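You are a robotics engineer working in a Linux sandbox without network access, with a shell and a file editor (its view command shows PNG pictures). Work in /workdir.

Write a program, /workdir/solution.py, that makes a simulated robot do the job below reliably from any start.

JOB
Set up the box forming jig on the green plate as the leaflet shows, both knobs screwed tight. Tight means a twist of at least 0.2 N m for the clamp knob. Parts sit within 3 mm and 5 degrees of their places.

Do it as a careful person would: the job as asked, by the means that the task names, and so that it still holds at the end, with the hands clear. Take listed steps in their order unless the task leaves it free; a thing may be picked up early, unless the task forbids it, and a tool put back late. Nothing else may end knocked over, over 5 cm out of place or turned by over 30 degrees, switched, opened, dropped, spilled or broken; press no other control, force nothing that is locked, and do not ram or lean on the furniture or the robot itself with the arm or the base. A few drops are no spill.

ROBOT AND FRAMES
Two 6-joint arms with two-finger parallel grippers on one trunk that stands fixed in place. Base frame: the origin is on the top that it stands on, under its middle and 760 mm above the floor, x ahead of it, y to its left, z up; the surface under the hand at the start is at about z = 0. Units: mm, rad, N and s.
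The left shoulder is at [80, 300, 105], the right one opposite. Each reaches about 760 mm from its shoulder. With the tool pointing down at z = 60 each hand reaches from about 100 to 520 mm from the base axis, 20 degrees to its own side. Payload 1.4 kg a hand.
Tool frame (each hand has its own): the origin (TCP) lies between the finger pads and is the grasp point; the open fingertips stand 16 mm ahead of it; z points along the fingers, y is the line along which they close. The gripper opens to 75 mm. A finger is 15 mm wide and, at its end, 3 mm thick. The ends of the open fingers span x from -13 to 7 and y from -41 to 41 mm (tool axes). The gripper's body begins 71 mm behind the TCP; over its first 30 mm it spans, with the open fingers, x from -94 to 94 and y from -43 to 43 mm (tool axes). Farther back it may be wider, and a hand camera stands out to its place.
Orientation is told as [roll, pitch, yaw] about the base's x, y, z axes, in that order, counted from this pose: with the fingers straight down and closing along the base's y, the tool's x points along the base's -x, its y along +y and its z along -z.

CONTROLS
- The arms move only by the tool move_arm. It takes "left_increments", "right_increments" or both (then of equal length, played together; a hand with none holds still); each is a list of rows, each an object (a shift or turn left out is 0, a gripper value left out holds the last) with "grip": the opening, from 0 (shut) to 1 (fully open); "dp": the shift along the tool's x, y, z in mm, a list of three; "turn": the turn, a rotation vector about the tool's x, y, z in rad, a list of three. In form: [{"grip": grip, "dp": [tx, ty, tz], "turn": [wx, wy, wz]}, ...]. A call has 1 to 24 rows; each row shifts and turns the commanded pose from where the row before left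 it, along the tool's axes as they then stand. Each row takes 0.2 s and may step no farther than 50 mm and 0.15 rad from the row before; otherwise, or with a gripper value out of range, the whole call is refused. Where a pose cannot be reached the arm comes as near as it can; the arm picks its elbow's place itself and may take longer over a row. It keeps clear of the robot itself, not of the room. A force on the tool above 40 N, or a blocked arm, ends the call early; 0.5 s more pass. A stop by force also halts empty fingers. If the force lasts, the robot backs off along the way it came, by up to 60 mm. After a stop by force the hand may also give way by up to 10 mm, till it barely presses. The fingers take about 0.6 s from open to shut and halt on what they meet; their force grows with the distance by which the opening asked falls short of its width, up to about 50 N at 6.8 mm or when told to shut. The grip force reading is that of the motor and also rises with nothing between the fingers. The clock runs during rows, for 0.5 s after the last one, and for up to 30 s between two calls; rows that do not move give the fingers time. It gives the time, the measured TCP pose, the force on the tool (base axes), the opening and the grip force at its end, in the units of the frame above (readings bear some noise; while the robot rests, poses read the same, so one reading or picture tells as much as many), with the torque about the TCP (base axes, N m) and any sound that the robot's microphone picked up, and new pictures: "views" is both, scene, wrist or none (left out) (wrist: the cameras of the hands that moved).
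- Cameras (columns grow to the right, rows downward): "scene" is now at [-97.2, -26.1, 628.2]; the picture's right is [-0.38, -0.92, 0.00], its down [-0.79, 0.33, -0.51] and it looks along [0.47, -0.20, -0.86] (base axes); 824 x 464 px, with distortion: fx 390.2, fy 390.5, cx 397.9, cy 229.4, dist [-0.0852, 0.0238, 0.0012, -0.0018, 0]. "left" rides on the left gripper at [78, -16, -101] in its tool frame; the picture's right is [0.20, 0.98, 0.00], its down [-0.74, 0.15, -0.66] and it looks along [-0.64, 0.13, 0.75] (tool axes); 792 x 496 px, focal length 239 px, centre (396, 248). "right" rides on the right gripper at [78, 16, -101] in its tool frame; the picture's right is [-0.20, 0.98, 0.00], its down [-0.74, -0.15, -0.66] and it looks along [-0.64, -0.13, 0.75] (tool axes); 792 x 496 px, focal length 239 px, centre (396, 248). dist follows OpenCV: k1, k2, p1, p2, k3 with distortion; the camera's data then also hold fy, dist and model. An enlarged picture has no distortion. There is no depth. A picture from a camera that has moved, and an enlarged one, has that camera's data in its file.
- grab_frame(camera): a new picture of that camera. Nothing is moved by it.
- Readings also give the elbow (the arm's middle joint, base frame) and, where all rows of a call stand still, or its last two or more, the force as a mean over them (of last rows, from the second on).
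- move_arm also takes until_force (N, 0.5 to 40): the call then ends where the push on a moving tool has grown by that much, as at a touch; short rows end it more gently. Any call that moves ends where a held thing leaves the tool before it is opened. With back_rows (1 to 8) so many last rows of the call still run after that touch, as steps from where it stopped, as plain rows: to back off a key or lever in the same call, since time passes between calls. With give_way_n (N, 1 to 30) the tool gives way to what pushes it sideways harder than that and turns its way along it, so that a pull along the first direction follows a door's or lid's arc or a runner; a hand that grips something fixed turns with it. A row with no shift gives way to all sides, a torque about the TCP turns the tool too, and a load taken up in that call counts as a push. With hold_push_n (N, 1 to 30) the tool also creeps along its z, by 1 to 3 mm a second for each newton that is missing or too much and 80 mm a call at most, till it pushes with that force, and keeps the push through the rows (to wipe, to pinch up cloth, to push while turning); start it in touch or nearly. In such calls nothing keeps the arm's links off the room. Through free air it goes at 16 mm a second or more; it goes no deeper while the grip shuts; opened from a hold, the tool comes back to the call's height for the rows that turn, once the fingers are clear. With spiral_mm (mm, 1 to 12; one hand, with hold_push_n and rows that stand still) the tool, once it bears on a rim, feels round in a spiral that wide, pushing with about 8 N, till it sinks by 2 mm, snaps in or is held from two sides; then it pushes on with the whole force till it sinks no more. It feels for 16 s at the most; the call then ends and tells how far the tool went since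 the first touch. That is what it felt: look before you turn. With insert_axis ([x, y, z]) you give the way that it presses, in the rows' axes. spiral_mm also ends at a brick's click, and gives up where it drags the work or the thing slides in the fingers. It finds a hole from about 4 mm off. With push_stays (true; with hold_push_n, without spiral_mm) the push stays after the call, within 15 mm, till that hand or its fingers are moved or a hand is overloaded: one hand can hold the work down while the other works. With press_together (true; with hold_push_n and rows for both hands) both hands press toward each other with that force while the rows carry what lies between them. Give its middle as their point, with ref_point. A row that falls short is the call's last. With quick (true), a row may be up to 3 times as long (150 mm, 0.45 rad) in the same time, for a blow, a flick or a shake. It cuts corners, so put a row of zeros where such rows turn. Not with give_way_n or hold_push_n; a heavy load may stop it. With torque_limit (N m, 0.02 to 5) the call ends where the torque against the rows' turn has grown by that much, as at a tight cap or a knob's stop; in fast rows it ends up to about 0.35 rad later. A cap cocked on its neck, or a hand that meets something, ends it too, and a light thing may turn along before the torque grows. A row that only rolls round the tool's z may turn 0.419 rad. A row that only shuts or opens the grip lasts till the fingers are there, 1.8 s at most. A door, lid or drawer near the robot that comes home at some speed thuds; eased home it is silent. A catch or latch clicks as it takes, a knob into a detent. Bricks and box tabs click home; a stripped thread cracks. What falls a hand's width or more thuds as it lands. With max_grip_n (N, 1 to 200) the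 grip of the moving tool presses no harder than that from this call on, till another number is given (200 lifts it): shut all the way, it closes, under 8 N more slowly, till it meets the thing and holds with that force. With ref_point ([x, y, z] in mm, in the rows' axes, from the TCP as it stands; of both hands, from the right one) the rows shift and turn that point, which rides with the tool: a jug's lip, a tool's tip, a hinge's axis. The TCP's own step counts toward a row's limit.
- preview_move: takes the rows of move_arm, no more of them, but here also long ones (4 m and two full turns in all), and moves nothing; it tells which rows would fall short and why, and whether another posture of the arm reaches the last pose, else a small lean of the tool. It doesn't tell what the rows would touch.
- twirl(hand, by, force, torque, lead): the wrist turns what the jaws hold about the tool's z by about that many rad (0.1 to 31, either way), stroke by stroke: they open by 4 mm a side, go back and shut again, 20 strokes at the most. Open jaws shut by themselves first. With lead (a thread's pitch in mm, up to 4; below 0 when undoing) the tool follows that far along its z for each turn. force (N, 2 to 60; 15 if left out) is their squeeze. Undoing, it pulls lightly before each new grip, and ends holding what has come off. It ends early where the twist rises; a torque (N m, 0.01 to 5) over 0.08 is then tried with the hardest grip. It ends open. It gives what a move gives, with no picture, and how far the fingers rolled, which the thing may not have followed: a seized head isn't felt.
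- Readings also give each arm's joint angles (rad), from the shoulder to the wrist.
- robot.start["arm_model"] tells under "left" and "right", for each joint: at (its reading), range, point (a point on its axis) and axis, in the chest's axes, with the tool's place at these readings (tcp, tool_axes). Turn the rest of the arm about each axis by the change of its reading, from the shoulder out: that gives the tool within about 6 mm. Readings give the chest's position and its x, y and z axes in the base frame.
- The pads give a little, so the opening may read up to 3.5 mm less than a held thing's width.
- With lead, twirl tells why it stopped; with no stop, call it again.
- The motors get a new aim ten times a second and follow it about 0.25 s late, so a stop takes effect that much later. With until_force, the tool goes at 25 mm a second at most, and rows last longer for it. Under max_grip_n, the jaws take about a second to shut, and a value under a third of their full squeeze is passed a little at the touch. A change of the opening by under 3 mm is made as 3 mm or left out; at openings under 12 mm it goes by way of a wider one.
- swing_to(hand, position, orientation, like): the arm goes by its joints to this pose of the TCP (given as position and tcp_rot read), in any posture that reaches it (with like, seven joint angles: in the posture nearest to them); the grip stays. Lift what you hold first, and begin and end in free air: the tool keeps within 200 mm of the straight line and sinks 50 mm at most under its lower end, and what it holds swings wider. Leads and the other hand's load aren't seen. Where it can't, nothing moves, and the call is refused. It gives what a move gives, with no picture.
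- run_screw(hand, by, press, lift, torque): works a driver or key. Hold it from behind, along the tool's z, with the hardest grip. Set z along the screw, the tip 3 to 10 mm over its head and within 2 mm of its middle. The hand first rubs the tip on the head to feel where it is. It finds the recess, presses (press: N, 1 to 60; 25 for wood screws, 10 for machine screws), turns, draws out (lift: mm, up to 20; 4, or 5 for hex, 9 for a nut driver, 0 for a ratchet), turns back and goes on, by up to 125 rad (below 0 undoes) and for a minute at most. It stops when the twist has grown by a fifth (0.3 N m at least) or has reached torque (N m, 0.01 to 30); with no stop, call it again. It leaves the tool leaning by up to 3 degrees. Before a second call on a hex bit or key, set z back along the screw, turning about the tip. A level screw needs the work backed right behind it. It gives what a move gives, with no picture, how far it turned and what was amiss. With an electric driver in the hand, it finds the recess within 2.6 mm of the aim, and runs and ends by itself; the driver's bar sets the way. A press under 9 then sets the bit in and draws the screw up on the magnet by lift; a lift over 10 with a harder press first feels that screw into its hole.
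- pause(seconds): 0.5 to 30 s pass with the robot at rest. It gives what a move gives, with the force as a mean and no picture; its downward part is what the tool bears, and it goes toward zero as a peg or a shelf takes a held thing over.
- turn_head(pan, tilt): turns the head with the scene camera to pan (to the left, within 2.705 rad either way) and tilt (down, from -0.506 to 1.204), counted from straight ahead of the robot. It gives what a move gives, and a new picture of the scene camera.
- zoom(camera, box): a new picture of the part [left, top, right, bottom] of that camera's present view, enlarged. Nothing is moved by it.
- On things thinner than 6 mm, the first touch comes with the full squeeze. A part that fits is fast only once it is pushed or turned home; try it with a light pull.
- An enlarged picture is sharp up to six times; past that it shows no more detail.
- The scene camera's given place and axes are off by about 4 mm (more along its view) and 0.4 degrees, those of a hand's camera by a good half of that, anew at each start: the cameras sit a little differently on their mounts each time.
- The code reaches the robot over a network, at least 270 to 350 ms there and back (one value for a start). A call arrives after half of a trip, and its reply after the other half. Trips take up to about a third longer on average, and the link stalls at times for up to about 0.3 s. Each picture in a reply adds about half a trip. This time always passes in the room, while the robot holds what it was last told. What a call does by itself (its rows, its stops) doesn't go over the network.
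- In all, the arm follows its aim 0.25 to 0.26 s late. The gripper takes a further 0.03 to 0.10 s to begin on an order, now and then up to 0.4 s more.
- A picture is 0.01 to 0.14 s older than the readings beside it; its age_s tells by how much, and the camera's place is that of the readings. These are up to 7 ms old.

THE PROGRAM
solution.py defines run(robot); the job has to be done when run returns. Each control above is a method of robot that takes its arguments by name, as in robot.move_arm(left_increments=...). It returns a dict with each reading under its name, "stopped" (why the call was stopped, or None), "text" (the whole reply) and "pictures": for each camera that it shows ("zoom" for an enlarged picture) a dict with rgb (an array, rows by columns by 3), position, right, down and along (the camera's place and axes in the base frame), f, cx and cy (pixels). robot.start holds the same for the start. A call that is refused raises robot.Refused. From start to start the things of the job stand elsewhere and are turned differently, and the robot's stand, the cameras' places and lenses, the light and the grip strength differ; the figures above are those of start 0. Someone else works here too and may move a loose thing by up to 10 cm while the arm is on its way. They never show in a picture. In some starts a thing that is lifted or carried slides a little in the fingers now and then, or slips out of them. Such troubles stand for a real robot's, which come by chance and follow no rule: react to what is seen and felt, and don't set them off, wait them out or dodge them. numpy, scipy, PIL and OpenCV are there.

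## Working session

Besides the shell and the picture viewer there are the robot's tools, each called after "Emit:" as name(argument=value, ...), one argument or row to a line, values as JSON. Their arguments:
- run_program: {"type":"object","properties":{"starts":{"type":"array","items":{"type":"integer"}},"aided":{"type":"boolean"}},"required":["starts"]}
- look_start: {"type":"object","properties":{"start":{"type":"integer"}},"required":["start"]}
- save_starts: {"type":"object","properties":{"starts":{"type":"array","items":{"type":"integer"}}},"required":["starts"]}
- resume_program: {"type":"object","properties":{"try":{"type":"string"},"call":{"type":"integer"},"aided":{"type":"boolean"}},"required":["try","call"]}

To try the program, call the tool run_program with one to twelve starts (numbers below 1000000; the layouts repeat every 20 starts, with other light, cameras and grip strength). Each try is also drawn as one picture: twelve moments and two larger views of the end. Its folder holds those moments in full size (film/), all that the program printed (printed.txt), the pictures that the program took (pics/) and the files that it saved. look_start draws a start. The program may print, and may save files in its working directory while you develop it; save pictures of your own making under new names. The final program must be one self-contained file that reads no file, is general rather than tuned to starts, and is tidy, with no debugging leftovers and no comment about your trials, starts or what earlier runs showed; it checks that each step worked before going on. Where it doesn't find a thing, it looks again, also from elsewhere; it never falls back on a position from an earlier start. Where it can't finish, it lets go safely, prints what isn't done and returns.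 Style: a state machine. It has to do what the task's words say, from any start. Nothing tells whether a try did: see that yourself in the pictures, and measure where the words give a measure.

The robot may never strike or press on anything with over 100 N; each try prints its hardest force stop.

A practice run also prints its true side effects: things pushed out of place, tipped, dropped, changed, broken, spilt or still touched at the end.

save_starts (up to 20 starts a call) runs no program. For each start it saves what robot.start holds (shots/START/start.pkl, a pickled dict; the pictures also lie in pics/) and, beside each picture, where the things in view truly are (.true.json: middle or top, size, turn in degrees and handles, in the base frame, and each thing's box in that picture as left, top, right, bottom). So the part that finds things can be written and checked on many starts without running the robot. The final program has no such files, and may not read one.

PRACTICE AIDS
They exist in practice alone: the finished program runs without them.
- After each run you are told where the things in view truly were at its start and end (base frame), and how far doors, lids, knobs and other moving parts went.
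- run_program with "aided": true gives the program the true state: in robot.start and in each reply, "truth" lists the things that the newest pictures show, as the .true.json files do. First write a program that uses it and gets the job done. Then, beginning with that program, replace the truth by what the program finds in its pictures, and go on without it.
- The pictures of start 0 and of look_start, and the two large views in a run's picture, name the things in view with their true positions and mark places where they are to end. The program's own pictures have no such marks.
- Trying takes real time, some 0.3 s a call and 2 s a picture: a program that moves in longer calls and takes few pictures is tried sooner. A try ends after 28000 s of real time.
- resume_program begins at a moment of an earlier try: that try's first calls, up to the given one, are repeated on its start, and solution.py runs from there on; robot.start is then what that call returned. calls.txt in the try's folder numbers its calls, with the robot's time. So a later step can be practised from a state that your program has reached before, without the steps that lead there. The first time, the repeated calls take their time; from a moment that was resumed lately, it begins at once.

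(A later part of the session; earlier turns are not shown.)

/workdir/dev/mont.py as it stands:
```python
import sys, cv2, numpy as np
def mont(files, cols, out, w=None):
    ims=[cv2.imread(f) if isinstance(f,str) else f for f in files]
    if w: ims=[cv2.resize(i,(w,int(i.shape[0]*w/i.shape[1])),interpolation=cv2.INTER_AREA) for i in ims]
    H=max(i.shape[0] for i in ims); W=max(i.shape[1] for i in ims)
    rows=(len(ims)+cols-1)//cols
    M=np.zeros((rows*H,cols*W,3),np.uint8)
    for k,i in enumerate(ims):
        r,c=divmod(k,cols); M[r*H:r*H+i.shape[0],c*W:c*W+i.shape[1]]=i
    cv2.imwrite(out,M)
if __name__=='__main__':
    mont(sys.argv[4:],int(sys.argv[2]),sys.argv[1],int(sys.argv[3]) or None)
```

```bash
cd /workdir; cat src/d_arm.py src/e_motion.py src/g_plan.py
```

```text
# ---------------------------------------------------------------- arms

def spins(axis, angles):
    """Poses turned about the x, y or z axis (0, 1 or 2) by each of the angles."""
    result = np.tile(np.eye(4), np.shape(angles) + (1, 1))
    i, j = (axis + 1) % 3, (axis + 2) % 3
    result[..., i, i] = result[..., j, j] = np.cos(angles)
    result[..., j, i], result[..., i, j] = np.sin(angles), -np.sin(angles)
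    return result


class Chain:
    """Kinematics of one arm, for many poses at once. The arm's plane is written as radius + i height."""
    BULK_RADII = (72, 109, 115)

    def __init__(self, start, hand):
        model, used = start['arm_model'][hand], [0, 1, 3, 4, 5, 6]
        chest = pose(np.array(start['chest axes']).T, start['chest position'])
        points = carry(chest, np.array(model['point'])[used])
        axes = unit(np.array(model['axis'])[used] @ chest[:3, :3].T)
        signs = np.where([1, 0, 0, 0, 1, 1], -np.sign(axes[0, 2]), 1)
        axes *= signs[:, None]
        tool = chest @ pose(upright(np.array(model['tool_axes']).T), model['tcp'])
        centre = points[5] + axes[5] * ((points[4] - points[5]) @ axes[5])
        wrist = pose(upright(np.column_stack([axes[4], np.cross(axes[5], axes[4]), axes[5]])), centre)
        self.foot, self.hand = points[0] * [1, 1, 0], inverse(wrist) @ tool
        self.bulk = np.array([[77, -15 * np.sign(self.foot[1]), -118, 1], [-31, 0, -75, 1], [-44, 0, -150, 1]]).T
        radial = unit((centre - self.foot) * [1, 1, 0])
        self.shoulder, elbow, end, centre = (complex((p - self.foot) @ radial, p[2]) for p in (*points[1:4], centre))
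        self.upper, self.fore = abs(elbow - self.shoulder), abs(end - elbow)
        self.stub = (centre - end) * np.exp(1j * math.atan2(-axes[4, 2], axes[4] @ radial))
        limits = (np.array(model['range'])[used].T - np.array(model['at'])[used]) * signs + self.angles(tool)
        self.low, self.high = np.sort(limits, 0)

    def angles(self, frames):
        """Joint angles, counted from the stretched arm; not a number where a pose is too far away."""
        wrist = frames @ inverse(self.hand)
        x, y, z = np.moveaxis(wrist[..., :3, 3] - self.foot, -1, 0)
        bearing = np.arctan2(y, x)
        turn = spins(2, -bearing) @ wrist
        pitch = np.arctan2(turn[..., 0, 2], turn[..., 2, 2])
        reach = np.hypot(x, y) + 1j * z - self.stub * np.exp(-1j * pitch) - self.shoulder
        cosine = (self.upper ** 2 + abs(reach) ** 2 - self.fore ** 2) / (2 * self.upper * abs(reach))
        upper = np.angle(reach) + np.arccos(np.clip(cosine, -1, 1))
        fore = np.angle(reach - self.upper * np.exp(1j * upper))
        result = np.stack([-bearing, -upper, upper - fore, pitch + fore, -np.arcsin(np.clip(turn[..., 1, 2], -1, 1)),
                           np.arctan2(turn[..., 1, 0], turn[..., 1, 1])], -1)
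        return np.where(np.abs(cosine)[..., None] < 1, result, np.nan)

    def frames(self, angles):
        upper, fore, pitch = np.moveaxis(np.cumsum(angles[..., 1:4], -1), -1, 0)
        centre = self.shoulder + self.upper * np.exp(-1j * upper) + self.fore * np.exp(-1j * fore) \
            + self.stub * np.exp(-1j * pitch)
        wrist = spins(1, pitch) @ spins(0, angles[..., 4]) @ spins(2, angles[..., 5])
        wrist[..., 0, 3], wrist[..., 2, 3] = centre.real, centre.imag
        return pose(None, self.foot) @ spins(2, -angles[..., 0]) @ wrist @ self.hand

    def slack(self, angles):
        """How far the joints are from their limits, the elbow from being straight, and the hand from the upper arm."""
        room = np.minimum(angles - self.low, self.high - angles).min(-1)
        x, y, z = np.moveaxis((self.frames(angles * [0, 1, 1, 1, 1, 1]) @ self.bulk)[..., :3, :], -2, 0)
        along = (x - self.foot[0] + 1j * z - self.shoulder) * np.exp(1j * angles[..., 1:2])
        apart = np.hypot(abs(along - np.clip(along.real, 0, self.upper)), y - self.foot[1]) - self.BULK_RADII
        return np.nan_to_num(np.min([room, angles[..., 2] - 0.3, apart.min(-1) / 110], 0), nan=-1.0)


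class Calibration:
    """Where a hand truly is: a Kalman filter on the errors of the arm's foot, its joints and its camera's mount."""
    NOISE = spread(0.6, 0.4, 0.12, 0.15)

    def __init__(self, chain, mount):
        self.chain, self.mount = chain, mount
        self.errors = np.zeros(18)
        self.doubt = np.diag(np.array([15, 15, 8, DEG, 1.3 * DEG, DEG] + [1.5 * DEG] * 3 + [2.5 * DEG] * 3
                                      + [1.5, 1.5, 2.0] + [0.3 * DEG] * 3) ** 2)

    def foot(self, errors):
        foot = pose(None, self.chain.foot)
        return nudged(foot, errors[:6]) @ inverse(foot)

    def hand(self, angles, errors=None):
        errors = self.errors if errors is None else errors
        return self.foot(errors) @ self.chain.frames(angles + errors[6:12])

    def camera(self, angles, errors=None):
        errors = self.errors if errors is None else errors
        return self.hand(angles, errors) @ nudged(self.mount, errors[12:])

    def lens(self):
        return nudged(self.mount, self.errors[12:])

    def angles(self, frames):
        """The motor angles that truly bring the hand to these poses."""
        return self.chain.angles(inverse(self.foot(self.errors)) @ frames) - self.errors[6:12]

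    def rates(self, model, angles):
        here = model(angles)
        return np.column_stack([difference(model(angles, self.errors + step), here) / 1e-4
                                for step in np.eye(18) * 1e-4])

    def camera_doubt(self, angles):
        rates = self.rates(self.camera, angles)
        return rates @ self.doubt @ rates.T + 4 * self.NOISE

    def learn(self, model, angles, seen, noise):
        """Takes in that the hand or the camera (model) was seen at this pose."""
        before = self.errors
        for _ in range(3):
            rates = self.rates(model, angles)
            gain = self.doubt @ rates.T @ np.linalg.inv(rates @ self.doubt @ rates.T + noise + self.NOISE)
            self.errors = before + gain @ (difference(seen, model(angles)) + rates @ (self.errors - before))
        self.doubt = self.doubt - gain @ rates @ self.doubt
        self.doubt = (self.doubt + self.doubt.T) / 2


def read_pose(reply, hand):
    return pose(Rotation.from_euler('xyz', reply[hand + '_tcp_rot']).as_matrix() @ DOWN, reply[hand + '_position'])
# ---------------------------------------------------------------- motion

class Setback(Exception):
    """A step did not go as planned."""


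class Terrain:
    """A height map of the bench in steps of 1 mm, for keeping the hand and its load clear."""
    CORNER, SIZE = np.array([-150, -850]), (950, 1700)

    def __init__(self, bodies, low=None, floor=BOARD_TOP):
        """Boards may lie anywhere but close to the part low, which shows by its foot how high the ground is."""
        self.heights, self.widened = np.full(self.SIZE, floor, np.float32), {}
        if low is not None:
            corners = carry(low.pose, low.shape.corners)
            (x0, y0), (x1, y1) = self.cells(corners.min(0) - 35), self.cells(corners.max(0) + 35)
            self.heights[x0:x1, y0:y1] = np.clip(corners[:, 2].min(), 0, floor)
        for body in bodies:
            for planes, middle, radius, _ in body.shape.solids:
                normals = planes[:, :3] @ body.pose[:3, :3].T
                self.draw(normals, planes[:, 3] - normals @ body.pose[:3, 3], carry(body.pose, middle), radius)

    def cells(self, points):
        return np.clip(np.round(points[..., :2] - self.CORNER).astype(int), 0, np.array(self.SIZE) - 1)

    def draw(self, normals, offsets, middle, radius):
        (x0, y0), (x1, y1) = self.cells(middle - radius), self.cells(middle + radius + 1)
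        x, y = np.arange(x0, x1)[:, None] + self.CORNER[0], np.arange(y0, y1)[None] + self.CORNER[1]
        top, bottom = np.inf, -np.inf
        for (a, b, c), d in zip(normals, offsets):
            level = -(a * x + b * y + d) / (c if abs(c) > 1e-4 else 1e-4)
            top, bottom = (top, np.maximum(bottom, level)) if c < -1e-4 else (np.minimum(top, level), bottom)
        patch = self.heights[x0:x1, y0:y1]
        patch[:] = np.where(top > bottom, np.maximum(patch, top), patch)

    def gap(self, frames, points, margin):
        """For each pose: how high the points lie above whatever stands within the margin of them."""
        if margin not in self.widened:
            disc = cv2.getStructuringElement(cv2.MORPH_ELLIPSE, (2 * margin + 1,) * 2)
            self.widened[margin] = cv2.dilate(self.heights, disc)
        world = points @ np.swapaxes(frames[..., :3, :3], -1, -2) + frames[..., None, :3, 3]
        cells = self.cells(world)
        return (world[..., 2] - self.widened[margin][cells[..., 0], cells[..., 1]]).min(-1)


class Arm:
    """Moves one hand. Poses are true ones. Each move adds to the motors' aim what the last reading still lacks."""
    SLACK, OPEN = 0.04, 75.0

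    def __init__(self, robot, name):
        self.robot, self.name, self.chain = robot, name, Chain(robot.start, name)
        self.note(robot.start)
        read = read_pose(robot.start, name)
        self.model = Calibration(self.chain, inverse(read) @ Picture(robot.start['pictures'][name]).told)
        self.model.learn(self.model.hand, self.angles, read, spread(8, 8, 4, 4))
        self.outward = math.copysign(1, self.chain.foot[1])
        self.parked, self.load, self.shunned = False, None, []

    def note(self, reply):
        self.angles = self.chain.angles(read_pose(reply, self.name))
        self.width, self.torque = reply[self.name + '_grip_width'], reply[self.name + '_wrist_torque'][2]

    @property
    def pose(self):
        return self.model.hand(self.angles)

    def body(self):
        """The arm as it stands, roughly."""
        shape, chain = Shape(), self.chain
        elbow = chain.shoulder + chain.upper * np.exp(-1j * self.angles[1])
        end = elbow + chain.fore * np.exp(-1j * self.angles[1:3].sum())
        joints = [carry(flat(*chain.foot, -self.angles[0]), [p.real, 0, p.imag]) for p in (chain.shoulder, elbow, end)]
        for a, b in zip(joints, joints[1:]):
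            shape.solid(np.concatenate([joint + circle(40, z, 8) for joint in (a, b) for z in (-25, 25)]))
        shape.solid(carry(self.pose, hand_points(self.width)))
        return Body(shape, np.eye(4))

    def picture(self):
        return Picture(self.robot.grab_frame(camera=self.name)['pictures'][self.name])

    def slack(self, frames):
        return self.chain.slack(self.model.angles(frames))

    def play(self, rows, **options):
        """Runs the rows and tells whether the torque limit ended them; any other stop is a setback."""
        self.parked = False
        for i in range(0, len(rows), 24):
            reply = self.robot.move_arm(**{self.name + '_increments': rows[i:i + 24]}, **options)
            self.note(reply)
            stopped = reply['stopped']
            if stopped and 'torque_limit' in options and 'torque' in stopped:
                return True
            if self.load and (self.width < self.load.width - 7 or 'left the tool' in (stopped or '')):
                self.load = None
                raise Setback('the part has left the %s hand' % self.name)
            if stopped:
                raise Setback(stopped)
        return False

    def rows(self, legs, step):
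        """Rows along legs of closely spaced motor angles; each leg begins and ends gently."""
        rows, here = [], self.chain.frames(self.angles)
        for leg in legs:
            if np.isnan(leg).any() or self.chain.slack(leg[-1]) < min(self.chain.slack(leg[0]), 0) - 0.01:
                raise Setback('the way is out of reach')
            frames = self.chain.frames(leg)
            twists = np.array([difference(b, a) for a, b in zip(frames, frames[1:])])
            effort = (np.linalg.norm(twists.reshape(-1, 2, 3), axis=2) / [step, 0.13]).max(1)
            effort = np.concatenate([[0], np.cumsum(effort + 1e-9)])
            paces = np.ones(math.ceil(effort[-1] + 1) if effort[-1] > 0.5 else 1)
            paces[[0, -1]] = 0.5
            marks = np.cumsum(paces) / paces.sum() * effort[-1]
            for frame in self.chain.frames(np.column_stack([np.interp(marks, effort, joint) for joint in leg.T])):
                move = inverse(here) @ frame
                rows.append({'dp': move[:3, 3].tolist(), 'turn': rotation_vector(move[:3, :3]).tolist()})
                here = frame
        return rows

    def shift(self, target, step=20.0, **options):
        """Moves in a straight line."""
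        here = self.pose
        frames = np.array([between(here, target, share) for share in np.linspace(0, 1, 30)])
        return self.play(self.rows([self.model.angles(frames)], step), **options)

    def nudge(self, height):
        """Raises or lowers the aim; the soft joints turn what the hand cannot follow into a push."""
        self.shift(raised(self.pose, height), 6.0)

    def settle(self, target, tolerance=0.8):
        """Corrects for the joints' friction and sag until the readings agree with the target."""
        for _ in range(6):
            gap = difference(target, self.pose)
            if length(gap[:2]) < tolerance and abs(gap[2]) < 1.5 * tolerance and length(gap[3:]) < tolerance * DEG:
                return
            self.shift(target)
        gap = difference(target, self.pose)
        if length(gap[:3]) > 6 or length(gap[3:]) > 5 * DEG:
            raise Setback('the %s hand does not reach its aim' % self.name)

    def upward(self, frame, height):
        """Motor angles on the way up from a pose; the hand leans outward where it cannot point down."""
        lean = np.cross(frame[:3, 3] - self.chain.foot, UP)
        leans = np.array([nudged(frame, np.append([0, 0, 0], unit(lean) * angle)) for angle in np.arange(0, 0.9, 0.03)])
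        frames = np.repeat(leans[None], 12, 0)
        frames[:, :, 2, 3] = np.linspace(frame[2, 3], max(height, frame[2, 3]), 12)[:, None]
        angles = self.model.angles(frames)
        slack = self.chain.slack(angles)
        slack = np.minimum(slack, min(self.SLACK, slack[0, 0]))
        return angles[np.arange(12), slack.argmax(1)]

    def travel(self, target, terrain):
        """Goes up, across and down to the target, as low as is clear for the hand and its load."""
        here, points = self.pose, hand_points(self.width)
        if self.load:
            points = np.concatenate([points, carry(self.load.pose, self.load.shape.points())])
        for height in np.arange(max(here[2, 3], target[2, 3]), 300, 12):
            up, down = self.upward(here, height), self.upward(target, height)[::-1]
            across = np.linspace(up[-1], down[0], 80)
            if terrain.gap(self.model.hand(across), points, 12).min() > 12:
                break
        else:
            raise Setback('there is no clear way')
        self.play(self.rows([leg for leg in (up, across, down) if not np.abs(leg[-1] - leg[0]).max() < 0.003], 40.0))

    def grip(self, opening):
        self.play([{'grip': float(np.clip(opening / self.OPEN, 0, 1))}])

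    def park(self, terrain):
        """Swings out to its own side, clear of the other arm and of the scene camera's view."""
        if not self.parked:
            swung = flat(*self.chain.foot, self.outward * 88 * DEG)
            self.travel(swung @ pose(rotation([0, -25 * DEG, 0]) @ DOWN, [390, 0, 190]), terrain)
            self.parked = True


# ---------------------------------------------------------------- choosing grasps

X, Y = np.eye(3)[:2]
# Middle between the jaws, line along which they close, width, how far that middle lies ahead of the TCP, cost.
PINCHES = {'block': [((0, 13, 15), X, 44, 10, 0), ((13, 0, 15), Y, 44, 10, 0), ((-10, 13, 15), Y, 18, 10, 1),
                     ((13, -10, 15), X, 18, 10, 1), ((-8, 13, 15), UP, 30, 10, 1), ((13, -8, 15), UP, 30, 10, 1),
                     ((13, 13, 15), UP, 30, 10, 1)],
           'fence': [((0, 0, 12), Y, 30, 9, 0), ((25, 0, 12), Y, 30, 9, 2), ((0, 0, 12), UP, 24, 9, 0),
                     ((25, 0, 12), UP, 24, 9, 2)],
           'knob': [((0, 0, 14), Y, 26, 6.5, 0), ((0, 0, 10), Y, 26, 6.5, 1), ((0, 0, 10), UP, 20, 11, 2)],
           'former': [((0, 0, 35), Y, 20, 6, 0)],
           'stick': [((0, 0, 86), Y, 21, 9, 0), ((0, 0, 58), Y, 16, 9, 1)]}
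# In how many turns about its upright axis a part looks and works the same.
SYMMETRY = {'block': 1, 'fence': 2, 'knob': 24, 'former': 2, 'stick': 24}
PLAY, LIFT = 11.0, 40.0


def lift_for(shape, frame, tools):
    """How far the hand has to rise from a grasp to be clear of the part."""
    return np.maximum(LIFT, carry(frame, shape.corners)[:, 2].max() + 24 - tools[..., 2, 3])


def shortfall(value, wish, least):
    """Nothing above the wish, growing to one at the least value, and infinite below that."""
    return np.where(value < least, np.inf, np.maximum(wish - value, 0) / (wish - least))


class Grasps:
    """All the ways to take one kind of part: poses of the tool in the part's frame, with widths and costs."""

    def __init__(self, kind):
        self.shape, rows = SHAPES[kind], {}
        self.turns = spins(2, np.arange(SYMMETRY[kind]) * 2 * math.pi / SYMMETRY[kind])
        for pinch, (point, axis, width, depth, cost) in enumerate(PINCHES[kind]):
            first, hand = X if axis is UP else UP, hand_points(width + 6)
            for pitch, side, shallower in itertools.product(range(0, 360, 15), (-1, 1), (0, 4)):
                along = rotation(axis * pitch * DEG) @ first
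                frame = pose(np.column_stack([np.cross(side * axis, along), side * axis, along]),
                             point - along * (depth + shallower))
                points = carry(frame, hand)
                if all((points @ planes[:, :3].T + planes[:, 3]).max(1).min() > 2 for planes, *_ in self.shape.solids):
                    rows[pitch, pinch, side, shallower] = frame, width, cost / 2 + shallower / 4
        self.frames, self.widths, self.base = (np.array(column) for column in zip(*rows.values()))
        index = {key: i for i, key in enumerate(rows)}
        self.neighbours = np.array([[index.get(((key[0] + step) % 360, *key[1:]), i) for step in (0, -15, 15)]
                                    for key, i in index.items()])

    def costs(self, arm, frame, terrain, twist=0.0):
        """For each turn of the part at this pose and each grasp, the cost to this arm; infinite if it is impossible.

        With a twist, the hand has to point down and be able to turn that far clockwise.
        """
        tools = (frame @ self.turns)[:, None] @ self.frames
        steep = np.arccos(np.clip(-tools[..., 2, 2], -1, 1))
        costs, fair = np.full(steep.shape, np.inf), steep < (5 if twist else 65) * DEG
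        lifted, twisted = tools[fair], tools[fair] @ flat(0, 0, 0, twist)
        lifted[:, 2, 3] += lift_for(self.shape, frame, lifted)
        slack = np.zeros(steep.shape)
        slack[fair] = np.min([arm.slack(each) for each in (tools[fair], lifted, twisted)], 0)
        for width in np.unique(self.widths):
            chosen, points = (slack > 0.04) & (self.widths == width), hand_points(width + PLAY)
            fingers, body = points[points[:, 2] > -40], points[points[:, 2] <= -40]
            tight = np.minimum(terrain.gap(tools[chosen], fingers, 2), terrain.gap(tools[chosen], body, 6) - 4)
            roomy = np.minimum(terrain.gap(tools[chosen], fingers, 6), terrain.gap(tools[chosen], body, 15) / 6)
            costs[chosen] = 2.5 * shortfall(slack[chosen], 0.25, 0.04) + 5 * shortfall(slack[chosen], 0.11, 0.04) \
                + 0.7 * np.clip(3.5 - roomy, 0, 3.5) + 8 * shortfall(tight, 1.5, -4.5)
        for tool in arm.shunned:
            near = np.linalg.norm(tools[..., :3, 3] - tool[:3, 3], axis=-1) < 12
            costs += 3 * (near & ((tools * tool)[..., :3, :3].sum((2, 3)) > 2.95))
        return costs + self.base + (steep / (30 * DEG)) ** 2


GRASPS = {kind: Grasps(kind) for kind in PINCHES}


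class Transfer:
    """One carrying of a part: by which arm, in which grasp, to which pose, and to which slot of the jig if to any.

    The hand lets go at the target; a part that is let go aslant tips over to the outcome.
    """

    def __init__(self, cost, part, arm, grasp, width, target, outcome, slot):
        self.cost, self.part, self.arm, self.grasp, self.width = cost, part, arm, grasp, width
        self.target, self.outcome, self.slot, self.source = target, outcome, slot, part.pose
        self.tries, self.aside = 0, np.zeros(3)

    @property
    def entry(self):
        """The height above the target at which the part is lined up; a stick may have to clear its cup."""
        return self.slot.entry if self.slot else 22 if self.part.kind == 'stick' else 10

    def hover(self, frame):
        tool = frame @ self.grasp
        return raised(tool, lift_for(self.part.shape, frame, tool))


def first_transfer(part, places, arms, source, terrain):
    """The first carrying on the cheapest way to a slot. A place is a pose with its slot, or with None for a stage."""
    grasps, regrip = GRASPS[part.kind], 8.0
    putting = np.array([[grasps.costs(arm, frame, terrain, slot.twist if slot else 0) for arm in arms]
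                        for frame, slot in places])
    taking = np.array([grasps.costs(arm, part.pose, source) for arm in arms])
    for arm, costs in zip(arms, taking):
        alike = ((part.pose @ grasps.turns)[:, None] @ grasps.frames * arm.pose)[..., :3, :3].sum((2, 3))
        costs += 0.6 + 2 * part.trusted if arm.parked else 0.15 * np.arccos(np.clip((alike - 1) / 2, -1, 1))
    table = putting.min(2)
    squat = [not slot and np.ptp(carry(frame, grasps.shape.corners)[:, 2]) < 45 for frame, slot in places]
    aslant = np.where(np.reshape(squat, (-1, 1, 1, 1)), [0, 3, 3], [0, np.inf, np.inf])
    tipping = table[:, :, grasps.neighbours] + aslant
    letting = tipping.min(3)
    rest = np.array([0.0 if slot else np.inf for _, slot in places])
    for _ in range(4):
        rest = np.minimum(rest, regrip + (table + (letting + rest[:, None, None]).min(0)).min((1, 2)))
    totals = taking.min(1) + letting + rest[:, None, None]
    place, hand, i = np.unravel_index(totals.argmin(), totals.shape)
    j = grasps.neighbours[i, tipping[place, hand, i].argmin()]
    taken, put = grasps.turns[taking[hand, :, i].argmin()], grasps.turns[putting[place, hand, :, j].argmin()]
    frame, slot = places[place]
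    grasp, outcome = taken @ grasps.frames[i], frame @ put @ inverse(taken)
    target = frame @ put @ grasps.frames[j] @ inverse(grasp)
    lowest = [carry(each, grasps.shape.corners)[:, 2].min() for each in (outcome, target)]
    target = raised(target, lowest[0] - lowest[1])
    return Transfer(totals[place, hand, i], part, arms[hand], grasp, grasps.widths[i], target, outcome, slot)


def widest_stroke(arms, centre, terrain):
    """The arm, the first yaw and the span of the best clockwise stroke of a hand that points down at this point."""
    yaws, options = np.arange(72) * 5 * DEG, []
    tools = pose(None, centre) @ spins(2, yaws) @ pose(DOWN)
    for arm in arms:
        slack = np.minimum(arm.slack(tools), arm.slack(pose(None, UP * 25) @ tools))
        slack[terrain.gap(tools, hand_points(42), 2) < 0.5] = -1
        for steps in (32, 24, 16):
            least = np.min([np.roll(slack, i) for i in range(steps + 1)], 0)
            if least.max() > 0.05:
                merit = steps + 5 * min(least.max(), 0.4) - 2 * arm.parked
                options.append((merit, arm, yaws[least.argmax()], steps * 5 * DEG))
    if not options:
        raise Setback('no hand can turn the knob')
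    return max(options, key=lambda option: option[0])[1:]
```

```bash
cd /workdir; cat src/h_bench.py
```

```text
# ---------------------------------------------------------------- what is where

class Part(Body):
    """A part is trusted once a hand's camera has shown it clearly."""

    def __init__(self, kind, frame):
        super().__init__(SHAPES[kind], frame)
        self.kind, self.doubt, self.trusted = kind, None, False

    def level(self):
        """A small part's tilt is hard to see: where it is slight, the part is set level. Tells whether it is so."""
        rest, angle = nearest_rest(self.kind, self.pose)
        if self.kind not in SMALL or angle > 4 * DEG:
            return False
        middle, excess = self.shape.corners.mean(0), tilt_of(self.pose) - tilt_of(rest)
        turned = rotation(unit(np.cross(self.pose[:3, 2], UP)) * excess) @ self.pose[:3, :3]
        self.pose = pose(turned, carry(self.pose, middle) - turned @ middle)
        return True

    def surface(self, eye):
        """So is its distance: where it would reach into the table, it is brought nearer to the eye."""
        way, sunk = eye - self.pose[:3, 3], -carry(self.pose, self.shape.points())[:, 2].min()
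        if self.kind in SMALL and sunk > 0:
            self.pose = pose(None, way * sunk / way[2]) @ self.pose

    def loosen(self, xy, z, tilt, yaw):
        """Sets how far the pose may be off, in mm and degrees."""
        tilt = min(tilt, 1) if self.level() else tilt
        self.doubt = doubt_of(self.kind, self.pose, xy, z, tilt, yaw)


class Load(Body):
    """A part in a hand, with poses in the tool's frame: as it was taken, and as it was last seen."""

    def __init__(self, part, frame, width):
        super().__init__(part.shape, frame)
        self.kind, self.taken, self.width = part.kind, frame, width


class Slot:
    """A place in the jig, in the plate's frame. A part enters it at this height above its seat, a knob with a twist."""

    def __init__(self, kind, frame, entry, twist=0.0):
        self.kind, self.frame, self.entry, self.twist = kind, frame, entry, twist
        self.part, self.done, self.queried = None, False, False

    def holds(self, plate, part):
        """Whether the part is on its pins, in its pocket or on its thread; nothing else could be so near its seat."""
        local = inverse(plate.pose @ self.frame) @ part.pose
        turned = 0 if self.kind in SMALL else wrap(yaw_of(local), 2 * math.pi / SYMMETRY[self.kind])
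        aside, height, tilt = {'knob': (4, self.entry + 4, 12), 'former': (2.6, 7, 5)}.get(self.kind, (7, 7, 5))
        return part.kind == self.kind and length(local[:2, 3]) < aside and -7 < local[2, 3] < height \
            and tilt_of(local) < tilt * DEG and abs(turned) < 4 * DEG

    def take(self, plate, part):
        """Books the part as being in this slot, with the pose that the slot forces on it."""
        seat = plate.pose @ self.frame
        local = inverse(seat) @ part.pose
        turned = yaw_of(local) if self.twist else 0
        play = {'knob': ([0, 0, 0], [0, 0, np.inf]), 'former': ([-2, -2, 0], [2, 2, 0])}.get(self.kind, (0, 0))
        shift = np.clip(local[:3, 3], *play)
        part.pose, self.part, self.done = seat @ flat(*shift, turned), part, not self.twist


def leaflet_slots():
    """The places of the parts, in the leaflet's order."""
    corners = ((87, 52, 0), (-87, 52, 90), (-87, -52, 180), (87, -52, 270))
    return [*(Slot('block', flat(x, y, PLATE_TOP, yaw * DEG), PIN_TOP - PLATE_TOP) for x, y, yaw in corners),
            *(Slot('fence', flat(*xy, PLATE_TOP), STUD_TOP - PLATE_TOP) for xy in STUDS),
            *(Slot('knob', flat(*xy, PLATE_TOP + FENCE_TOP), STUD_TOP - PLATE_TOP - FENCE_TOP, 0.9) for xy in STUDS),
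            Slot('former', flat(0, 0, PLATE_TOP), BLOCK_TOP),
            Slot('stick', flat(*SOCKET, PLATE_TOP), SOCKET_TOP - PLATE_TOP)]


def enlarged(robot, camera, whole, points, factor):
    """Enlarged parts of a camera's present view, round points that are given in the camera's frame."""
    half = whole.size / (2 * factor)
    middles = np.clip(whole.project(np.asarray(points)), half, whole.size - half)
    return [robot.zoom(camera=camera, box=np.concatenate([middle - half, middle + half]).tolist())['pictures']['zoom']
            for middle in middles]


class View:
    """A picture from a hand's camera, with an enlarged part where it looks at something small."""

    def __init__(self, arm, focus):
        lens = arm.model.lens()
        self.arm, self.camera, self.pictures = arm, Body(None, arm.model.camera(arm.angles)), [arm.picture()]
        self.riders, self.fit, self.mapping = [Body(hand_shape(arm.width), inverse(lens))], None, np.eye(4)
        subject, eye = (arm.load, lens) if arm.load else (focus, self.camera.pose)
        if subject and subject.kind in SMALL:
            middle = carry(inverse(eye) @ subject.pose, UP * subject.shape.corners[:, 2].max() / 2)
            factor = 4 if subject.kind == 'knob' else 2
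            self.pictures += map(Picture, enlarged(arm.robot, arm.name, self.pictures[0], [middle], factor))
        if arm.load:
            self.examine(arm.load, Body(None, lens))
            self.riders.append(Body(arm.load.shape, inverse(lens) @ arm.load.pose))

    def examine(self, load, lens):
        """Finds how the part lies in the hand, first near to how it was taken."""
        pitch, roll = {'knob': (0.7, 5), 'former': (0.8, 0.7), 'stick': (6, 1.2)}.get(load.kind, (3, 1.2))
        fits = []
        for slide, swing in ((2.5, pitch), (6, max(12, 3 * pitch))):
            body = Body(load.shape, load.taken)
            doubt = np.diag(np.array([slide, 1.2, slide, 0.7 * DEG, swing * DEG, roll * DEG]) ** 2)
            fit = Fit([(self.pictures[-1], lens)], [body], {body: levered(doubt, load.taken[:3, 3])}, (), self.riders)
            fits.append((fit.solve(6).closure(body) - 0.1 * len(fits), fit))
            if fits[0][0] > 0.65:
                break
        self.grasp = max(fits, key=lambda entry: entry[0])[1]
        load.pose = self.grasp.bodies[0].pose
        if length(difference(load.pose, load.taken)[3:]) > 8 * DEG and self.grasp.closure(self.grasp.bodies[0]) > 0.6:
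            load.taken = load.pose

    def shows(self, body):
        support, seen = self.fit.support(body)
        return support > 0.47 and seen > 15

    def confirms(self, part):
        """A part that has been moved may still match in half of its lines, so more is asked of it here."""
        least = 0.42 if part.trusted else 0.47 if part.kind == 'knob' else 0.55
        return self.shows(part) and self.fit.closure(part) > least

    def misses(self, *bodies):
        support, seen = self.fit.support(*bodies)
        return support < 0.3 and seen > 50


class Bench:
    """The plate, the parts and the obstacles as they were last seen."""
    HEAD_VIEWS = ((-0.3, 1.0, [(280, 130), (280, -150), (280, -430)]),
                  (0.35, 1.0, [(200, 330), (420, 280), (150, 90), (400, 0)]),
                  (-0.8, 0.95, [(200, -580), (440, -520), (150, -200), (420, -250)]))

    def __init__(self, robot, arms):
        self.robot, self.arms = robot, arms
        self.slots, self.loose, self.plate, self.ghosts, self.spare = leaflet_slots(), [], None, [], []
        self.fixed = [Body(stand_shape([arm.chain.foot for arm in arms]), np.eye(4))]

    def jig(self):
        return [self.plate] + [slot.part for slot in self.slots if slot.part] if self.plate else []

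    def whole_jig(self):
        shape = Shape()
        for body in self.jig():
            shape.join(body.shape, inverse(self.plate.pose) @ body.pose)
        return Body(shape, self.plate.pose)

    def move_jig(self, frame):
        change = frame @ inverse(self.plate.pose)
        for body in self.jig():
            body.pose = change @ body.pose

    def check_jig(self, view):
        """Each seated part that a hand's camera does not show is reason, once, for a new look from the head."""
        for slot in self.slots:
            if slot.part and not slot.queried and view.misses(slot.part):
                slot.queried = True
                raise Setback('a %s is not seen in its place' % slot.kind)

    def terrain(self, without=None, low=None):
        return Terrain([body for body in self.fixed + self.jig() + self.loose if body is not without], low)

    def vacate(self, part):
        """Books a part as taken. Where the former lay, there is room for other parts."""
        self.loose.remove(part)
        if part.kind == 'former' and not self.spare:
            self.spare = [flat(*part.pose[:2, 3], BOARD_TOP * (part.pose[2, 3] > BOARD_TOP / 2))]

    def stages(self, part, terrain):
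        """Poses in which a part may be put down to be gripped anew: on the plate's middle or where the former lay."""
        sites = [self.plate.pose @ flat(x, 0, PLATE_TOP) for x in (0, -45, 45)] + self.spare
        rests, middle = RESTS[part.kind][part.kind == 'stick':], part.shape.corners.mean(0)
        frames = [site @ flat(0, 0, 0, yaw) @ flat(*-carry(rest, middle)[:2]) @ rest
                  for site, rest, yaw in itertools.product(sites, rests, np.arange(12) * 30 * DEG)]
        return [frame for frame in frames if terrain.gap(raised(frame, 2), part.shape.points(), 7) > 0]

    def empty(self, kind):
        return [slot for slot in self.slots if slot.kind == kind and not slot.part]

    def missing(self, kind):
        return len(self.empty(kind)) - sum(part.kind == kind for part in self.loose)

    def scene(self, number):
        """A finder for a large picture from the head."""
        pan, tilt, aims = self.HEAD_VIEWS[number % len(self.HEAD_VIEWS)]
        overview = self.robot.turn_head(pan=pan, tilt=tilt)['pictures']['scene']
        whole = Picture(overview)
        aims = carry(inverse(whole.told), [(x, y, BOARD_TOP) for x, y in aims])
        picture = mosaic(overview, enlarged(self.robot, 'scene', whole, aims, 2.45))
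        finder = Finder(picture, Body(None, picture.told))
        for body in self.fixed + [arm.body() for arm in self.arms]:
            finder.explain(body, covers=True)
        return finder

    def find_jig(self, finder):
        """Finds the plate with what it holds; as it lies flat, it also corrects the camera's pose."""
        views = [(finder.picture, finder.camera)]
        jig = self.whole_jig() if self.plate else Body(SHAPES['plate'], None)
        if not self.plate or Fit(views, [jig], {jig: spread(6, 2, 0.2, 2)}, finder.known).solve().support()[0] < 0.45:
            found = finder.find('plate', 1, jig.shape)
            if not found:
                return False
            jig.pose = found[0]
            finder.known.pop()
        jig.pose = flat(*jig.pose[:2, 3], 0, yaw_of(jig.pose))
        doubts = {finder.camera: spread(4, 6, 0.4, 0.4), jig: spread(10, 0.05, 0.01, 2)}
        Fit(views, [jig], doubts, finder.known).solve(0)
        self.plate = self.plate or Body(SHAPES['plate'], jig.pose)
        self.move_jig(jig.pose)
        return True

    def survey(self, number):
        """Looks at everything anew from the head, with the arms out of the way."""
        finder = self.scene(number)
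        if not self.find_jig(finder):
            raise Setback('the plate is not in sight')
        if len(self.fixed) == 1:
            self.fixed += [Body(SHAPES['leaflet'], frame) for frame in finder.find('leaflet', 1)]
            finder.explain(self.fixed[-1], covers=True)
        self.check_slots(finder)
        self.loose = []
        self.spot(finder, self.ghosts)

    def check_slots(self, finder):
        """Clears the slots whose parts are gone, and books parts that sit in the slots next to be filled."""
        views, seated = [(finder.picture, finder.camera)], [slot for slot in self.slots if slot.part]
        if seated:
            doubts = {slot.part: spread(0.3, 0.3, 0.1, 0.3) for slot in seated}
            fit = Fit(views, self.jig(), doubts, finder.known).solve(0)
            for slot in seated:
                support, seen = fit.support(slot.part)
                if support < 0.3 and seen > 20:
                    slot.part, slot.done = None, False
        empty = [slot for slot in self.slots if not slot.part]
        for slot in [slot for slot in empty if slot.kind == empty[0].kind]:
            part = Part(slot.kind, raised(self.plate.pose @ slot.frame, slot.entry * bool(slot.twist) / 2))
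            play = {'knob': (0.5, 2, 1), 'former': (1.5, 0.3, 0.2), 'stick': (0.3, 0.3, 1)}
            part.loosen(*play.get(slot.kind, (0.4, 0.3, 0.2)), 0.5)
            fit = Fit(views, [part], {part: part.doubt}, finder.known + self.jig()).solve()
            if finder.quality(slot.kind, part, fit) > 0.45 and slot.holds(self.plate, part):
                slot.take(self.plate, part)

    def spot(self, finder, ghosts=()):
        """Looks for the parts that are missing."""
        for body in self.jig() + self.loose:
            finder.explain(body)
        ground = Terrain(self.jig(), floor=0)
        for kind in ('former', 'stick', 'block', 'fence', 'knob'):
            if self.missing(kind) > 0:
                for frame in finder.find(kind, self.missing(kind), None, ground, ghosts):
                    part = Part(kind, frame)
                    part.loosen(3, 2, 4, 4)
                    sight = np.append(unit(finder.camera.pose[:3, 3] - frame[:3, 3]) * 5, [0, 0, 0])
                    part.doubt += np.outer(sight, sight)
                    self.loose.append(part)

    def spot_in(self, view):
        if any(self.missing(kind) > 0 for kind in PINCHES):
            finder = Finder(view.pictures[0], view.camera)
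            for body in self.fixed + [Body(rider.shape, view.camera.pose @ rider.pose) for rider in view.riders]:
                finder.explain(body, covers=True)
            self.spot(finder, self.ghosts)

    def find_again(self, view, part):
        """Gives up a loose part's pose and looks for it all over a hand's view."""
        self.loose.remove(part)
        missing = self.missing(part.kind)
        self.spot_in(view)
        return self.missing(part.kind) < missing

    def look(self, arm, focus=None):
        """Fits what a hand's camera shows. The view's mapping leads from the bench's poses to those of that arm."""
        view = View(arm, focus)
        camera, views = view.camera, [(picture, view.camera) for picture in view.pictures]
        near = [part for part in self.loose if length(part.pose[:3, 3] - arm.pose[:3, 3]) < 200 or part is focus]
        bodies, others = self.jig() + near, [part for part in self.loose if part not in near]
        doubts = {camera: arm.model.camera_doubt(arm.angles)}
        rough = Fit(views[:1], self.jig(), dict(doubts), self.loose, view.riders)
        doubts.update({part: part.doubt for part in near})
        doubts.update({part: spread(0.5, 0.2, 0.2, 0.7) for part in self.jig()[1:] if part is not focus})
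        if focus:
            doubts[focus] = focus.doubt
        view.fit = Fit(views, bodies, doubts, others, view.riders)
        support, seen = rough.solve().support()
        if support < 0.45 or seen < 40:
            camera.pose = rough.origin[0]
        for part in near + [focus] * (focus not in near + [None]):
            blockers = [body for body in bodies if body is not part]
            Fit(views[-1:] if part is focus else views[:1], [part], {part: part.doubt}, blockers, view.riders).solve()
        view.fit.solve(0)
        if view.shows(self.plate) and view.fit.support(self.plate)[1] > 60:
            arm.model.learn(arm.model.camera, arm.angles, camera.pose, view.fit.covariance(camera))
        for body, origin in zip(view.fit.free[1:], view.fit.origin[1:]):
            if not view.shows(body):
                body.pose = origin
        if focus:
            focus.level()
            focus.surface(camera.pose[:3, 3])
        view.mapping = arm.model.camera(arm.angles) @ inverse(camera.pose)
        return view
```

```bash
cd /workdir; awk '/^#34[0-9] /,/^#56[0-9] /' runs/023_start115/log.txt | cut -c1-200 | head -150
```

```text
(no output)
```

```bash
cd /workdir; grep -n -E '^(==|!!|#3[3-9][0-9]|#4[0-9][0-9])' runs/023_start115/log.txt | sed -n '1,200p' | awk -F: '$1>0' | cut -c1-210 | grep -A70 -m1 '^[0-9]*:== knob'
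```

```text
124:== knob right cost 2.0 w 26 steep 1 from [ 213.6 -396.1    4.2] to [ 218.9 -153.7   32. ] slot 7.9s
150:#357 t=655 choose
151:== knob right cost 40.7 w 26 steep 19 from [ 188.5 -349.6   16.3] to [ 289.9 -144.6   21.7] STAGE 6.7s
152:#357 t=655 approach
156:#361 t=667 choose
157:== knob right cost 37.9 w 20 steep 8 from [ 187.9 -345.8   15.6] to [ 289.9 -144.6   21.7] STAGE 7.4s
158:#361 t=667 approach
162:!! Setback in state approach: the knob is not where it was
163:#365 t=689 recover
164:#367 t=700 survey
167:#372 t=706 choose
168:== knob right cost 40.3 w 26 steep 29 from [ 182.5 -341.1   19.9] to [ 286.8 -143.6   21.7] STAGE 7.8s
169:#372 t=706 approach
172:#376 t=732 grip
174:#388 t=755 carry
175:#389 t=760 aim
181:#410 t=779 insert
183:#412 t=782 release
185:#416 t=785 choose
186:== knob right cost 18.4 w 26 steep 30 from [ 289.4 -143.5   22.3] to [ 283.7 -105.8   10. ] STAGE 7.9s
187:#416 t=785 approach
190:#421 t=803 grip
193:!! Setback in state grip: stopped in row 1 (right hand): the force on the tool passed its limit at 41 N (the readings are from after the stop); the commanded pose is now the measured one
194:#432 t=824 recover
197:#434 t=827 survey
202:#439 t=834 choose
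203:== knob right cost 0.6 w 26 steep 0 from [ 262.8 -111.7    7.4] to [ 357.2 -152.9   32. ] slot 0.3s
204:#439 t=834 approach
211:!! Setback in state approach: the knob is not where it was
212:#444 t=854 recover
215:#446 t=865 survey
221:#452 t=873 choose
222:#452 t=873 search
280:#489 t=1041 survey
285:#494 t=1054 choose
286:== knob left cost 23.2 w 26 steep 45 from [ 273.6 -111.2   21.2] to [ 282.7 -152.6   10.1] STAGE 7.1s
287:#494 t=1054 approach
294:!! Setback in state approach: the knob is not where it was
295:#499 t=1081 recover
318:== knob left cost 10.4 w 26 steep 20 from [ 263.4 -116.7   12. ] to [ 286.5 -107.8    8. ] STAGE 7.5s
355:== knob right cost 2.6 w 26 steep 0 from [ 292.4 -106.7    9.6] to [ 357.6 -152.7   32. ] slot 0.3s
506:== former right cost 0.1 w 20 steep 0 from [ 303.8 -394.9    5.1] to [ 286.6 -152.8    8. ] slot 0.2s
539:== stick right cost 0.7 w 21 steep 15 from [ 212.8 -446.3   10.4] to [ 286.7 -276.4    8. ] slot 0.3s
576:!! The jig is set up.
```

```bash
cd /workdir; cat dev/dev.py | head -120; cat dev/rp.py
```

```text
# ---------------------------------------------------------------- development wrapper
import sys, pickle, time, os, glob, traceback
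np.set_printoptions(linewidth=200, suppress=True, precision=1)
np.set_printoptions(legacy='1.25')
def dg(t): return np.concatenate([t[:3], t[3:] / DEG])
class Log:
    def __init__(s, robot, n0=0):
        s.r = robot; s.start = robot.start; s.last = robot.start; s.Refused = robot.Refused; s.n = n0; s.notes = []
    def __getattr__(s, name):
        def f(**k):
            r = getattr(s.r, name)(**k); s.n += 1
            if 'replay' not in vars(type(s.r)):
                with open('replies.pkl', 'ab') as f: pickle.dump((s.n, name, k, {q: ({c: {a: b for a, b in p.items() if a != 'rgb'} for c, p in v.items()} if q == 'pictures' else v) for q, v in r.items()}), f)
            if 'left_position' in r or 'right_position' in r: s.last = {**s.last, **r}
            odd = {q: v for q, v in r.items() if v and 'joints allow' not in q and not q.startswith(('left_', 'right_', 'chest', 'head')) and q not in ('t', 'text', 'pictures', 'truth')}
            if odd: say('   #%d %s' % (s.n, name), str(odd.get('stopped') or odd)[:110])
            return r
        return f
class P(pickle.Pickler):
    def persistent_id(s, o):
        if isinstance(o, Log): return ('robot',)
        if isinstance(o, type) and globals().get(o.__name__) is o and o.__module__ == __name__: return ('class', o.__name__)
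        if isinstance(o, Shape):
            for k, v in SHAPES.items():
                if v is o: return ('shape', k)
        if isinstance(o, Fit): return ('none',)
class U(pickle.Unpickler):
    def persistent_load(s, p):
        return {'robot': lambda: s.R, 'class': lambda: globals()[p[1]], 'shape': lambda: SHAPES[p[1]], 'none': lambda: None}[p[0]]()
OUT = []
def say(*a):
    with open('log.txt', 'a') as f: print(*a, file=f)
def overlay(fits, name):
    pics = list(dict.fromkeys(p for fit in fits for p, _ in fit.views)); ims = []
    for pic in pics:
        k = 2 if pic.size[0] < 1000 else 1
        im = cv2.resize(pic.rgb[..., ::-1], None, fx=k, fy=k, interpolation=cv2.INTER_CUBIC).copy()
        for s in [s for fit in fits for s in fit.sights if s.picture is pic]:
            px = s.locate()[0]; sure = s.sure
            for p, u in zip(px, sure):
                cv2.circle(im, tuple((((p + 0.5) * k - 0.5) * 16).round().astype(int)), 16, (0, 255, 0) if u > 0.5 else (0, 0, 255), -1, cv2.LINE_AA, 4)
        cv2.imwrite(name + 'z' * len(ims) + '.jpg', im, [cv2.IMWRITE_JPEG_QUALITY, 85]); ims.append(im)
def sup(fit, *b): return '%.2f/%d' % fit.support(*b)
_look = Bench.look
def look(self, arm, focus=None, *a, **k):
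    t0 = time.process_time(); J = self.robot.job
    V = _look(self, arm, focus, *a, **k); C = V.mapping
    n = self.robot.n; overlay([V.fit] + ([V.grasp] if arm.load else []), 'v%03d' % n)
    line = '  v%d %.1fs plate %s C %s' % (n, time.process_time() - t0, sup(V.fit, self.plate), dg(difference(C @ arm.pose, arm.pose)))
    if focus: line += ' focus %s at %s tilt %.1f' % (sup(V.fit, focus), focus.pose[:3, 3], tilt_of(focus.pose) / DEG)
    if focus and J.state == 'release': line += ' seat %s' % dg(difference(focus.pose, J.plan.outcome))
    if arm.load: line += ' held %s slip %s off %s' % (sup(V.grasp), dg(difference(arm.load.pose @ inverse(arm.load.taken), np.eye(4))), dg(difference(inverse(C) @ arm.pose @ arm.load.pose, J.plan.target)))
    low = ['%s:%s' % (getattr(b, 'kind', 'plate'), sup(V.fit, b)) for b in V.fit.bodies if V.fit.support(b)[0] < 0.4 and V.fit.support(b)[1] > 30]
    say(line, 'LOW' if low else '', *low)
    return V
Bench.look = look
_spot = Bench.spot
def spot(self, finder, *a, **k):
    t0 = time.process_time(); old = list(self.loose); _spot(self, finder, *a, **k)
    f = Fit([(finder.picture, finder.camera)], self.jig() + self.loose, {finder.camera: spread(0.01, 0.01, 0.001, 0.001)}).solve(0); overlay([f], 's%03d' % self.robot.n)
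    tr = self.robot.last.get('truth') or []
    say('  s%d %.1fs plate' % (self.robot.n, time.process_time() - t0), self.plate.pose[:3, 3], '%.1f' % (yaw_of(self.plate.pose) / DEG), *['| %s %s t%.0f q%.2f' % (p.kind, p.pose[:3, 3].round(), tilt_of(p.pose) / DEG, getattr(finder, 'Q', {}).get(p.pose[:3, 3].round().tobytes(), 0)) for p in self.loose if p not in old],
        'MISSING' * any(self.missing(k) for k in PINCHES), *[k for k in PINCHES if self.missing(k)])
    say('  seated', *[sup(f, b) for b in self.jig()])
Bench.spot = spot
_quality = Finder.quality
def quality(self, kind, body, fit):
    q = _quality(self, kind, body, fit); vars(self).setdefault('Q', {}).setdefault(body.pose[:3, 3].round().tobytes(), q); return q
Finder.quality = quality
_twist = Job.twist
def twist(self, arm, friction):
    T = []; play = arm.play
    def spy(*a, **k):
        r = play(*a, **k); T.append(arm.torque - friction); return r
    arm.play = spy
    try: return _twist(self, arm, friction)
    finally: del arm.play; say('  twists', np.round(np.array(T[:-1]) * 100), 'friction %.2f' % friction)
Job.twist = twist
_print = print
def print(*a, **k):
    if not k: say('!!', *a)
    if sys.exc_info()[0] and not issubclass(sys.exc_info()[0], Setback): say(traceback.format_exc())
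    _print(*a, **k)
_step = Job.step
def step(self):
    R = self.robot; R.job = self
    with open('ck%03d_%s.pkl' % (R.n, self.state), 'wb') as f: P(f).dump(self)
    st = self.state; say('#%d t=%.0f %s' % (R.n, R.last['t'], st)); t0 = time.process_time()
    _step(self)
    if st in ('choose', 'approach') and self.state in ('approach', 'grip') and self.plan:
        T = self.plan; say('%s %s %s cost %.1f w %s steep %.0f from %s to %s %s %.1fs' % ('==' if st == 'choose' else '  =', T.part.kind, T.arm.name, T.cost, T.width, math.acos(min(1, -(T.part.pose @ T.grasp)[2, 2])) / DEG, T.part.pose[:3, 3], T.target[:3, 3], 'slot' if T.slot else 'STAGE', time.process_time() - t0))
    if st in ('insert', 'thread') and self.plan.arm.load: say('  height %.1f' % self.height(), R.last[self.plan.arm.name + '_ft_force'])
Job.step = step
def run(robot):
    R = Log(robot)
    if RESUME:
        d, n = RESUME; R.n = n
        with open(sorted(glob.glob('/workdir/runs/%s*/ck%03d_*.pkl' % (d, n)), key=os.path.getmtime)[-1], 'rb') as f:
            u = U(f); u.R = R; job = u.load()
        for a in job.arms: a.chain.bulk = Chain(pickle.load(open('/workdir/shots/0/start.pkl', 'rb')), a.name).bulk
        vars(job).setdefault('doubts', 0); vars(job.bench).setdefault('spare', []); job.plan and vars(job.plan).setdefault('outcome', job.plan.target)
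    else: job = Job(R)
    R.job = job
    try: (experiment if EXPERIMENT else Job.run)(job)
    finally: say('end t=%.0f calls %d' % (R.last['t'], R.n))
"""Replay tool: from rp import *; looks(run) yields (job, arm, focus, pictures...)"""
import sys,os,glob,pickle,json,re,types
import numpy as np, cv2
sys.path.insert(0,'/workdir/dev')
from mont import mont
code=''.join(open(f).read() for f in sorted(glob.glob('/workdir/src/[a-z]_*.py'))+['/workdir/dev/dev.py'])+'\nRESUME=None;EXPERIMENT=False\n'
os.makedirs('/tmp/rp',exist_ok=True); os.chdir('/tmp/rp'); open('/tmp/rp/_all.py','w').write(code)
exec(compile(code,'/tmp/rp/_all.py','exec'),globals())
class Refused(Exception): pass
class Diverged(Exception): pass
class Replay:
    replay=True; Refused=Refused
    def __init__(s,d):
        s.d=d=glob.glob('/workdir/runs/%s*'%d)[0]; s.R={}
        files=[f for f in sorted(glob.glob(d+'/pics/*.png'),key=lambda f:int(f.split('/')[-1].split('_')[0])) if '/000_' not in f]
        s.old=not os.path.exists(d+'/replies.pkl')
        if s.old:
            for l in open(d+'/calls.txt'):
                w=l.split(); r={}; k={}
                if w[3] in('grab_frame','zoom','turn_head'):
                    f=files.pop(0); c=f.split('_')[-1][:-4]; r={'pictures':{c:{**json.load(open(f[:-3]+'json')),'file':f}}}; k={'camera':c}
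                s.R[int(w[0])]=(w[3],k,r)
        with open('/dev/null' if s.old else d+'/replies.pkl','rb') as f:
            while True:
                try: n,name,k,r=pickle.load(f)
                except EOFError: break
                for c,p in (r.get('pictures') or {}).items(): p['file']=files.pop(0); assert c in p['file'].split('/')[-1]
                s.R[n]=(name,k,r)
        s.start=pickle.load(open('/workdir/shots/%d/start.pkl'%(int(d.split('start')[-1])%20),'rb')); s.n=0
    def reply(s,n):
        r=dict(s.R[n][2]); r['pictures']={c:{**p,'rgb':cv2.imread(p['file'])[...,::-1].copy()} for c,p in (r.get('pictures') or {}).items()}
        return r
    def __getattr__(s,name):
        def f(**k):
            s.n+=1
            if s.R[s.n][0]!=name: raise Diverged('%d: %s, was %s'%(s.n,name,s.R[s.n][0]))
            return s.reply(s.n)
        return f
    def cks(s): return sorted((int(m.group(1)),os.path.getmtime(f),m.group(2),f) for f in glob.glob(s.d+'/ck*.pkl') for m in [re.search(r'ck(\d+)_(\w+)',f)])
    def job(s,n,state=None):
        f=[c for c in s.cks() if c[0]<=n and state in (None,c[2])][-1]; s.n=f[0]; L=Log(s,f[0])
        with open(f[3],'rb') as h: u=U(h); u.R=L; j=u.load()
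        for a in j.arms: a.chain.bulk=Chain(s.start,a.name).bulk
        vars(j).setdefault('doubts',0); vars(j.bench).setdefault('spare',[]); j.plan and vars(j.plan).setdefault('outcome',j.plan.target); L.job=j; return j
    def at_look(s,n):
        """job as it was when the picture of call n (grab_frame) was asked for"""
        while s.R[n][0]=='zoom': n-=1
        j=s.job(n-1)
        for m in range(s.n+1,n):
            if s.R[m][0]=='move_arm':
                for a in j.arms:
                    if a.name+'_increments' in s.R[m][1]: a.note(s.R[m][2])
        s.n=j.robot.n=n-1
        if s.old:
            a=[a for a in j.arms if a.name==s.R[n][1]['camera']][0]; a.angles=a.chain.angles(Picture(s.reply(n)['pictures'][a.name]).told@inverse(a.model.mount))
            if j.state=='approach': a.width=j.plan.width+PLAY
        return j,[a for a in j.arms if a.name==s.R[n][1]['camera']][0]
def relook(R,n):
    j,a=R.at_look(n); b=j.bench; focus=j.plan.part if j.state in('approach','grip','release') else None
    if j.state=='release':
        focus.pose=j.plan.outcome; focus.loosen(2,3,3,3); b.loose.append(focus); a.width=a.load.width+PLAY; a.load=None
    if j.state=='tighten':
        focus=next(s for s in b.slots if s.part and not s.done).part; focus.doubt=spread(.5,4,.5,14); a.width=42
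    return j,a,focus,b.look(a,focus)
def looks_of(R,kind):
    k=None; st=None
    for l in open(R.d+'/log.txt'):
        m=re.match(r'== (\w+)',l); k=m.group(1) if m else k
        m=re.match(r'#\d+ t=\d+ (\w+)',l); st=m.group(1) if m else st
        m=re.match(r'  v(\d+)',l)
        if m and k==kind: yield int(m.group(1)),st
def tail():
    print_=_print; print_(open('/tmp/rp/log.txt').read(),end=''); os.remove('/tmp/rp/log.txt')
if os.path.exists('log.txt'): os.remove('log.txt')
print=_print
```

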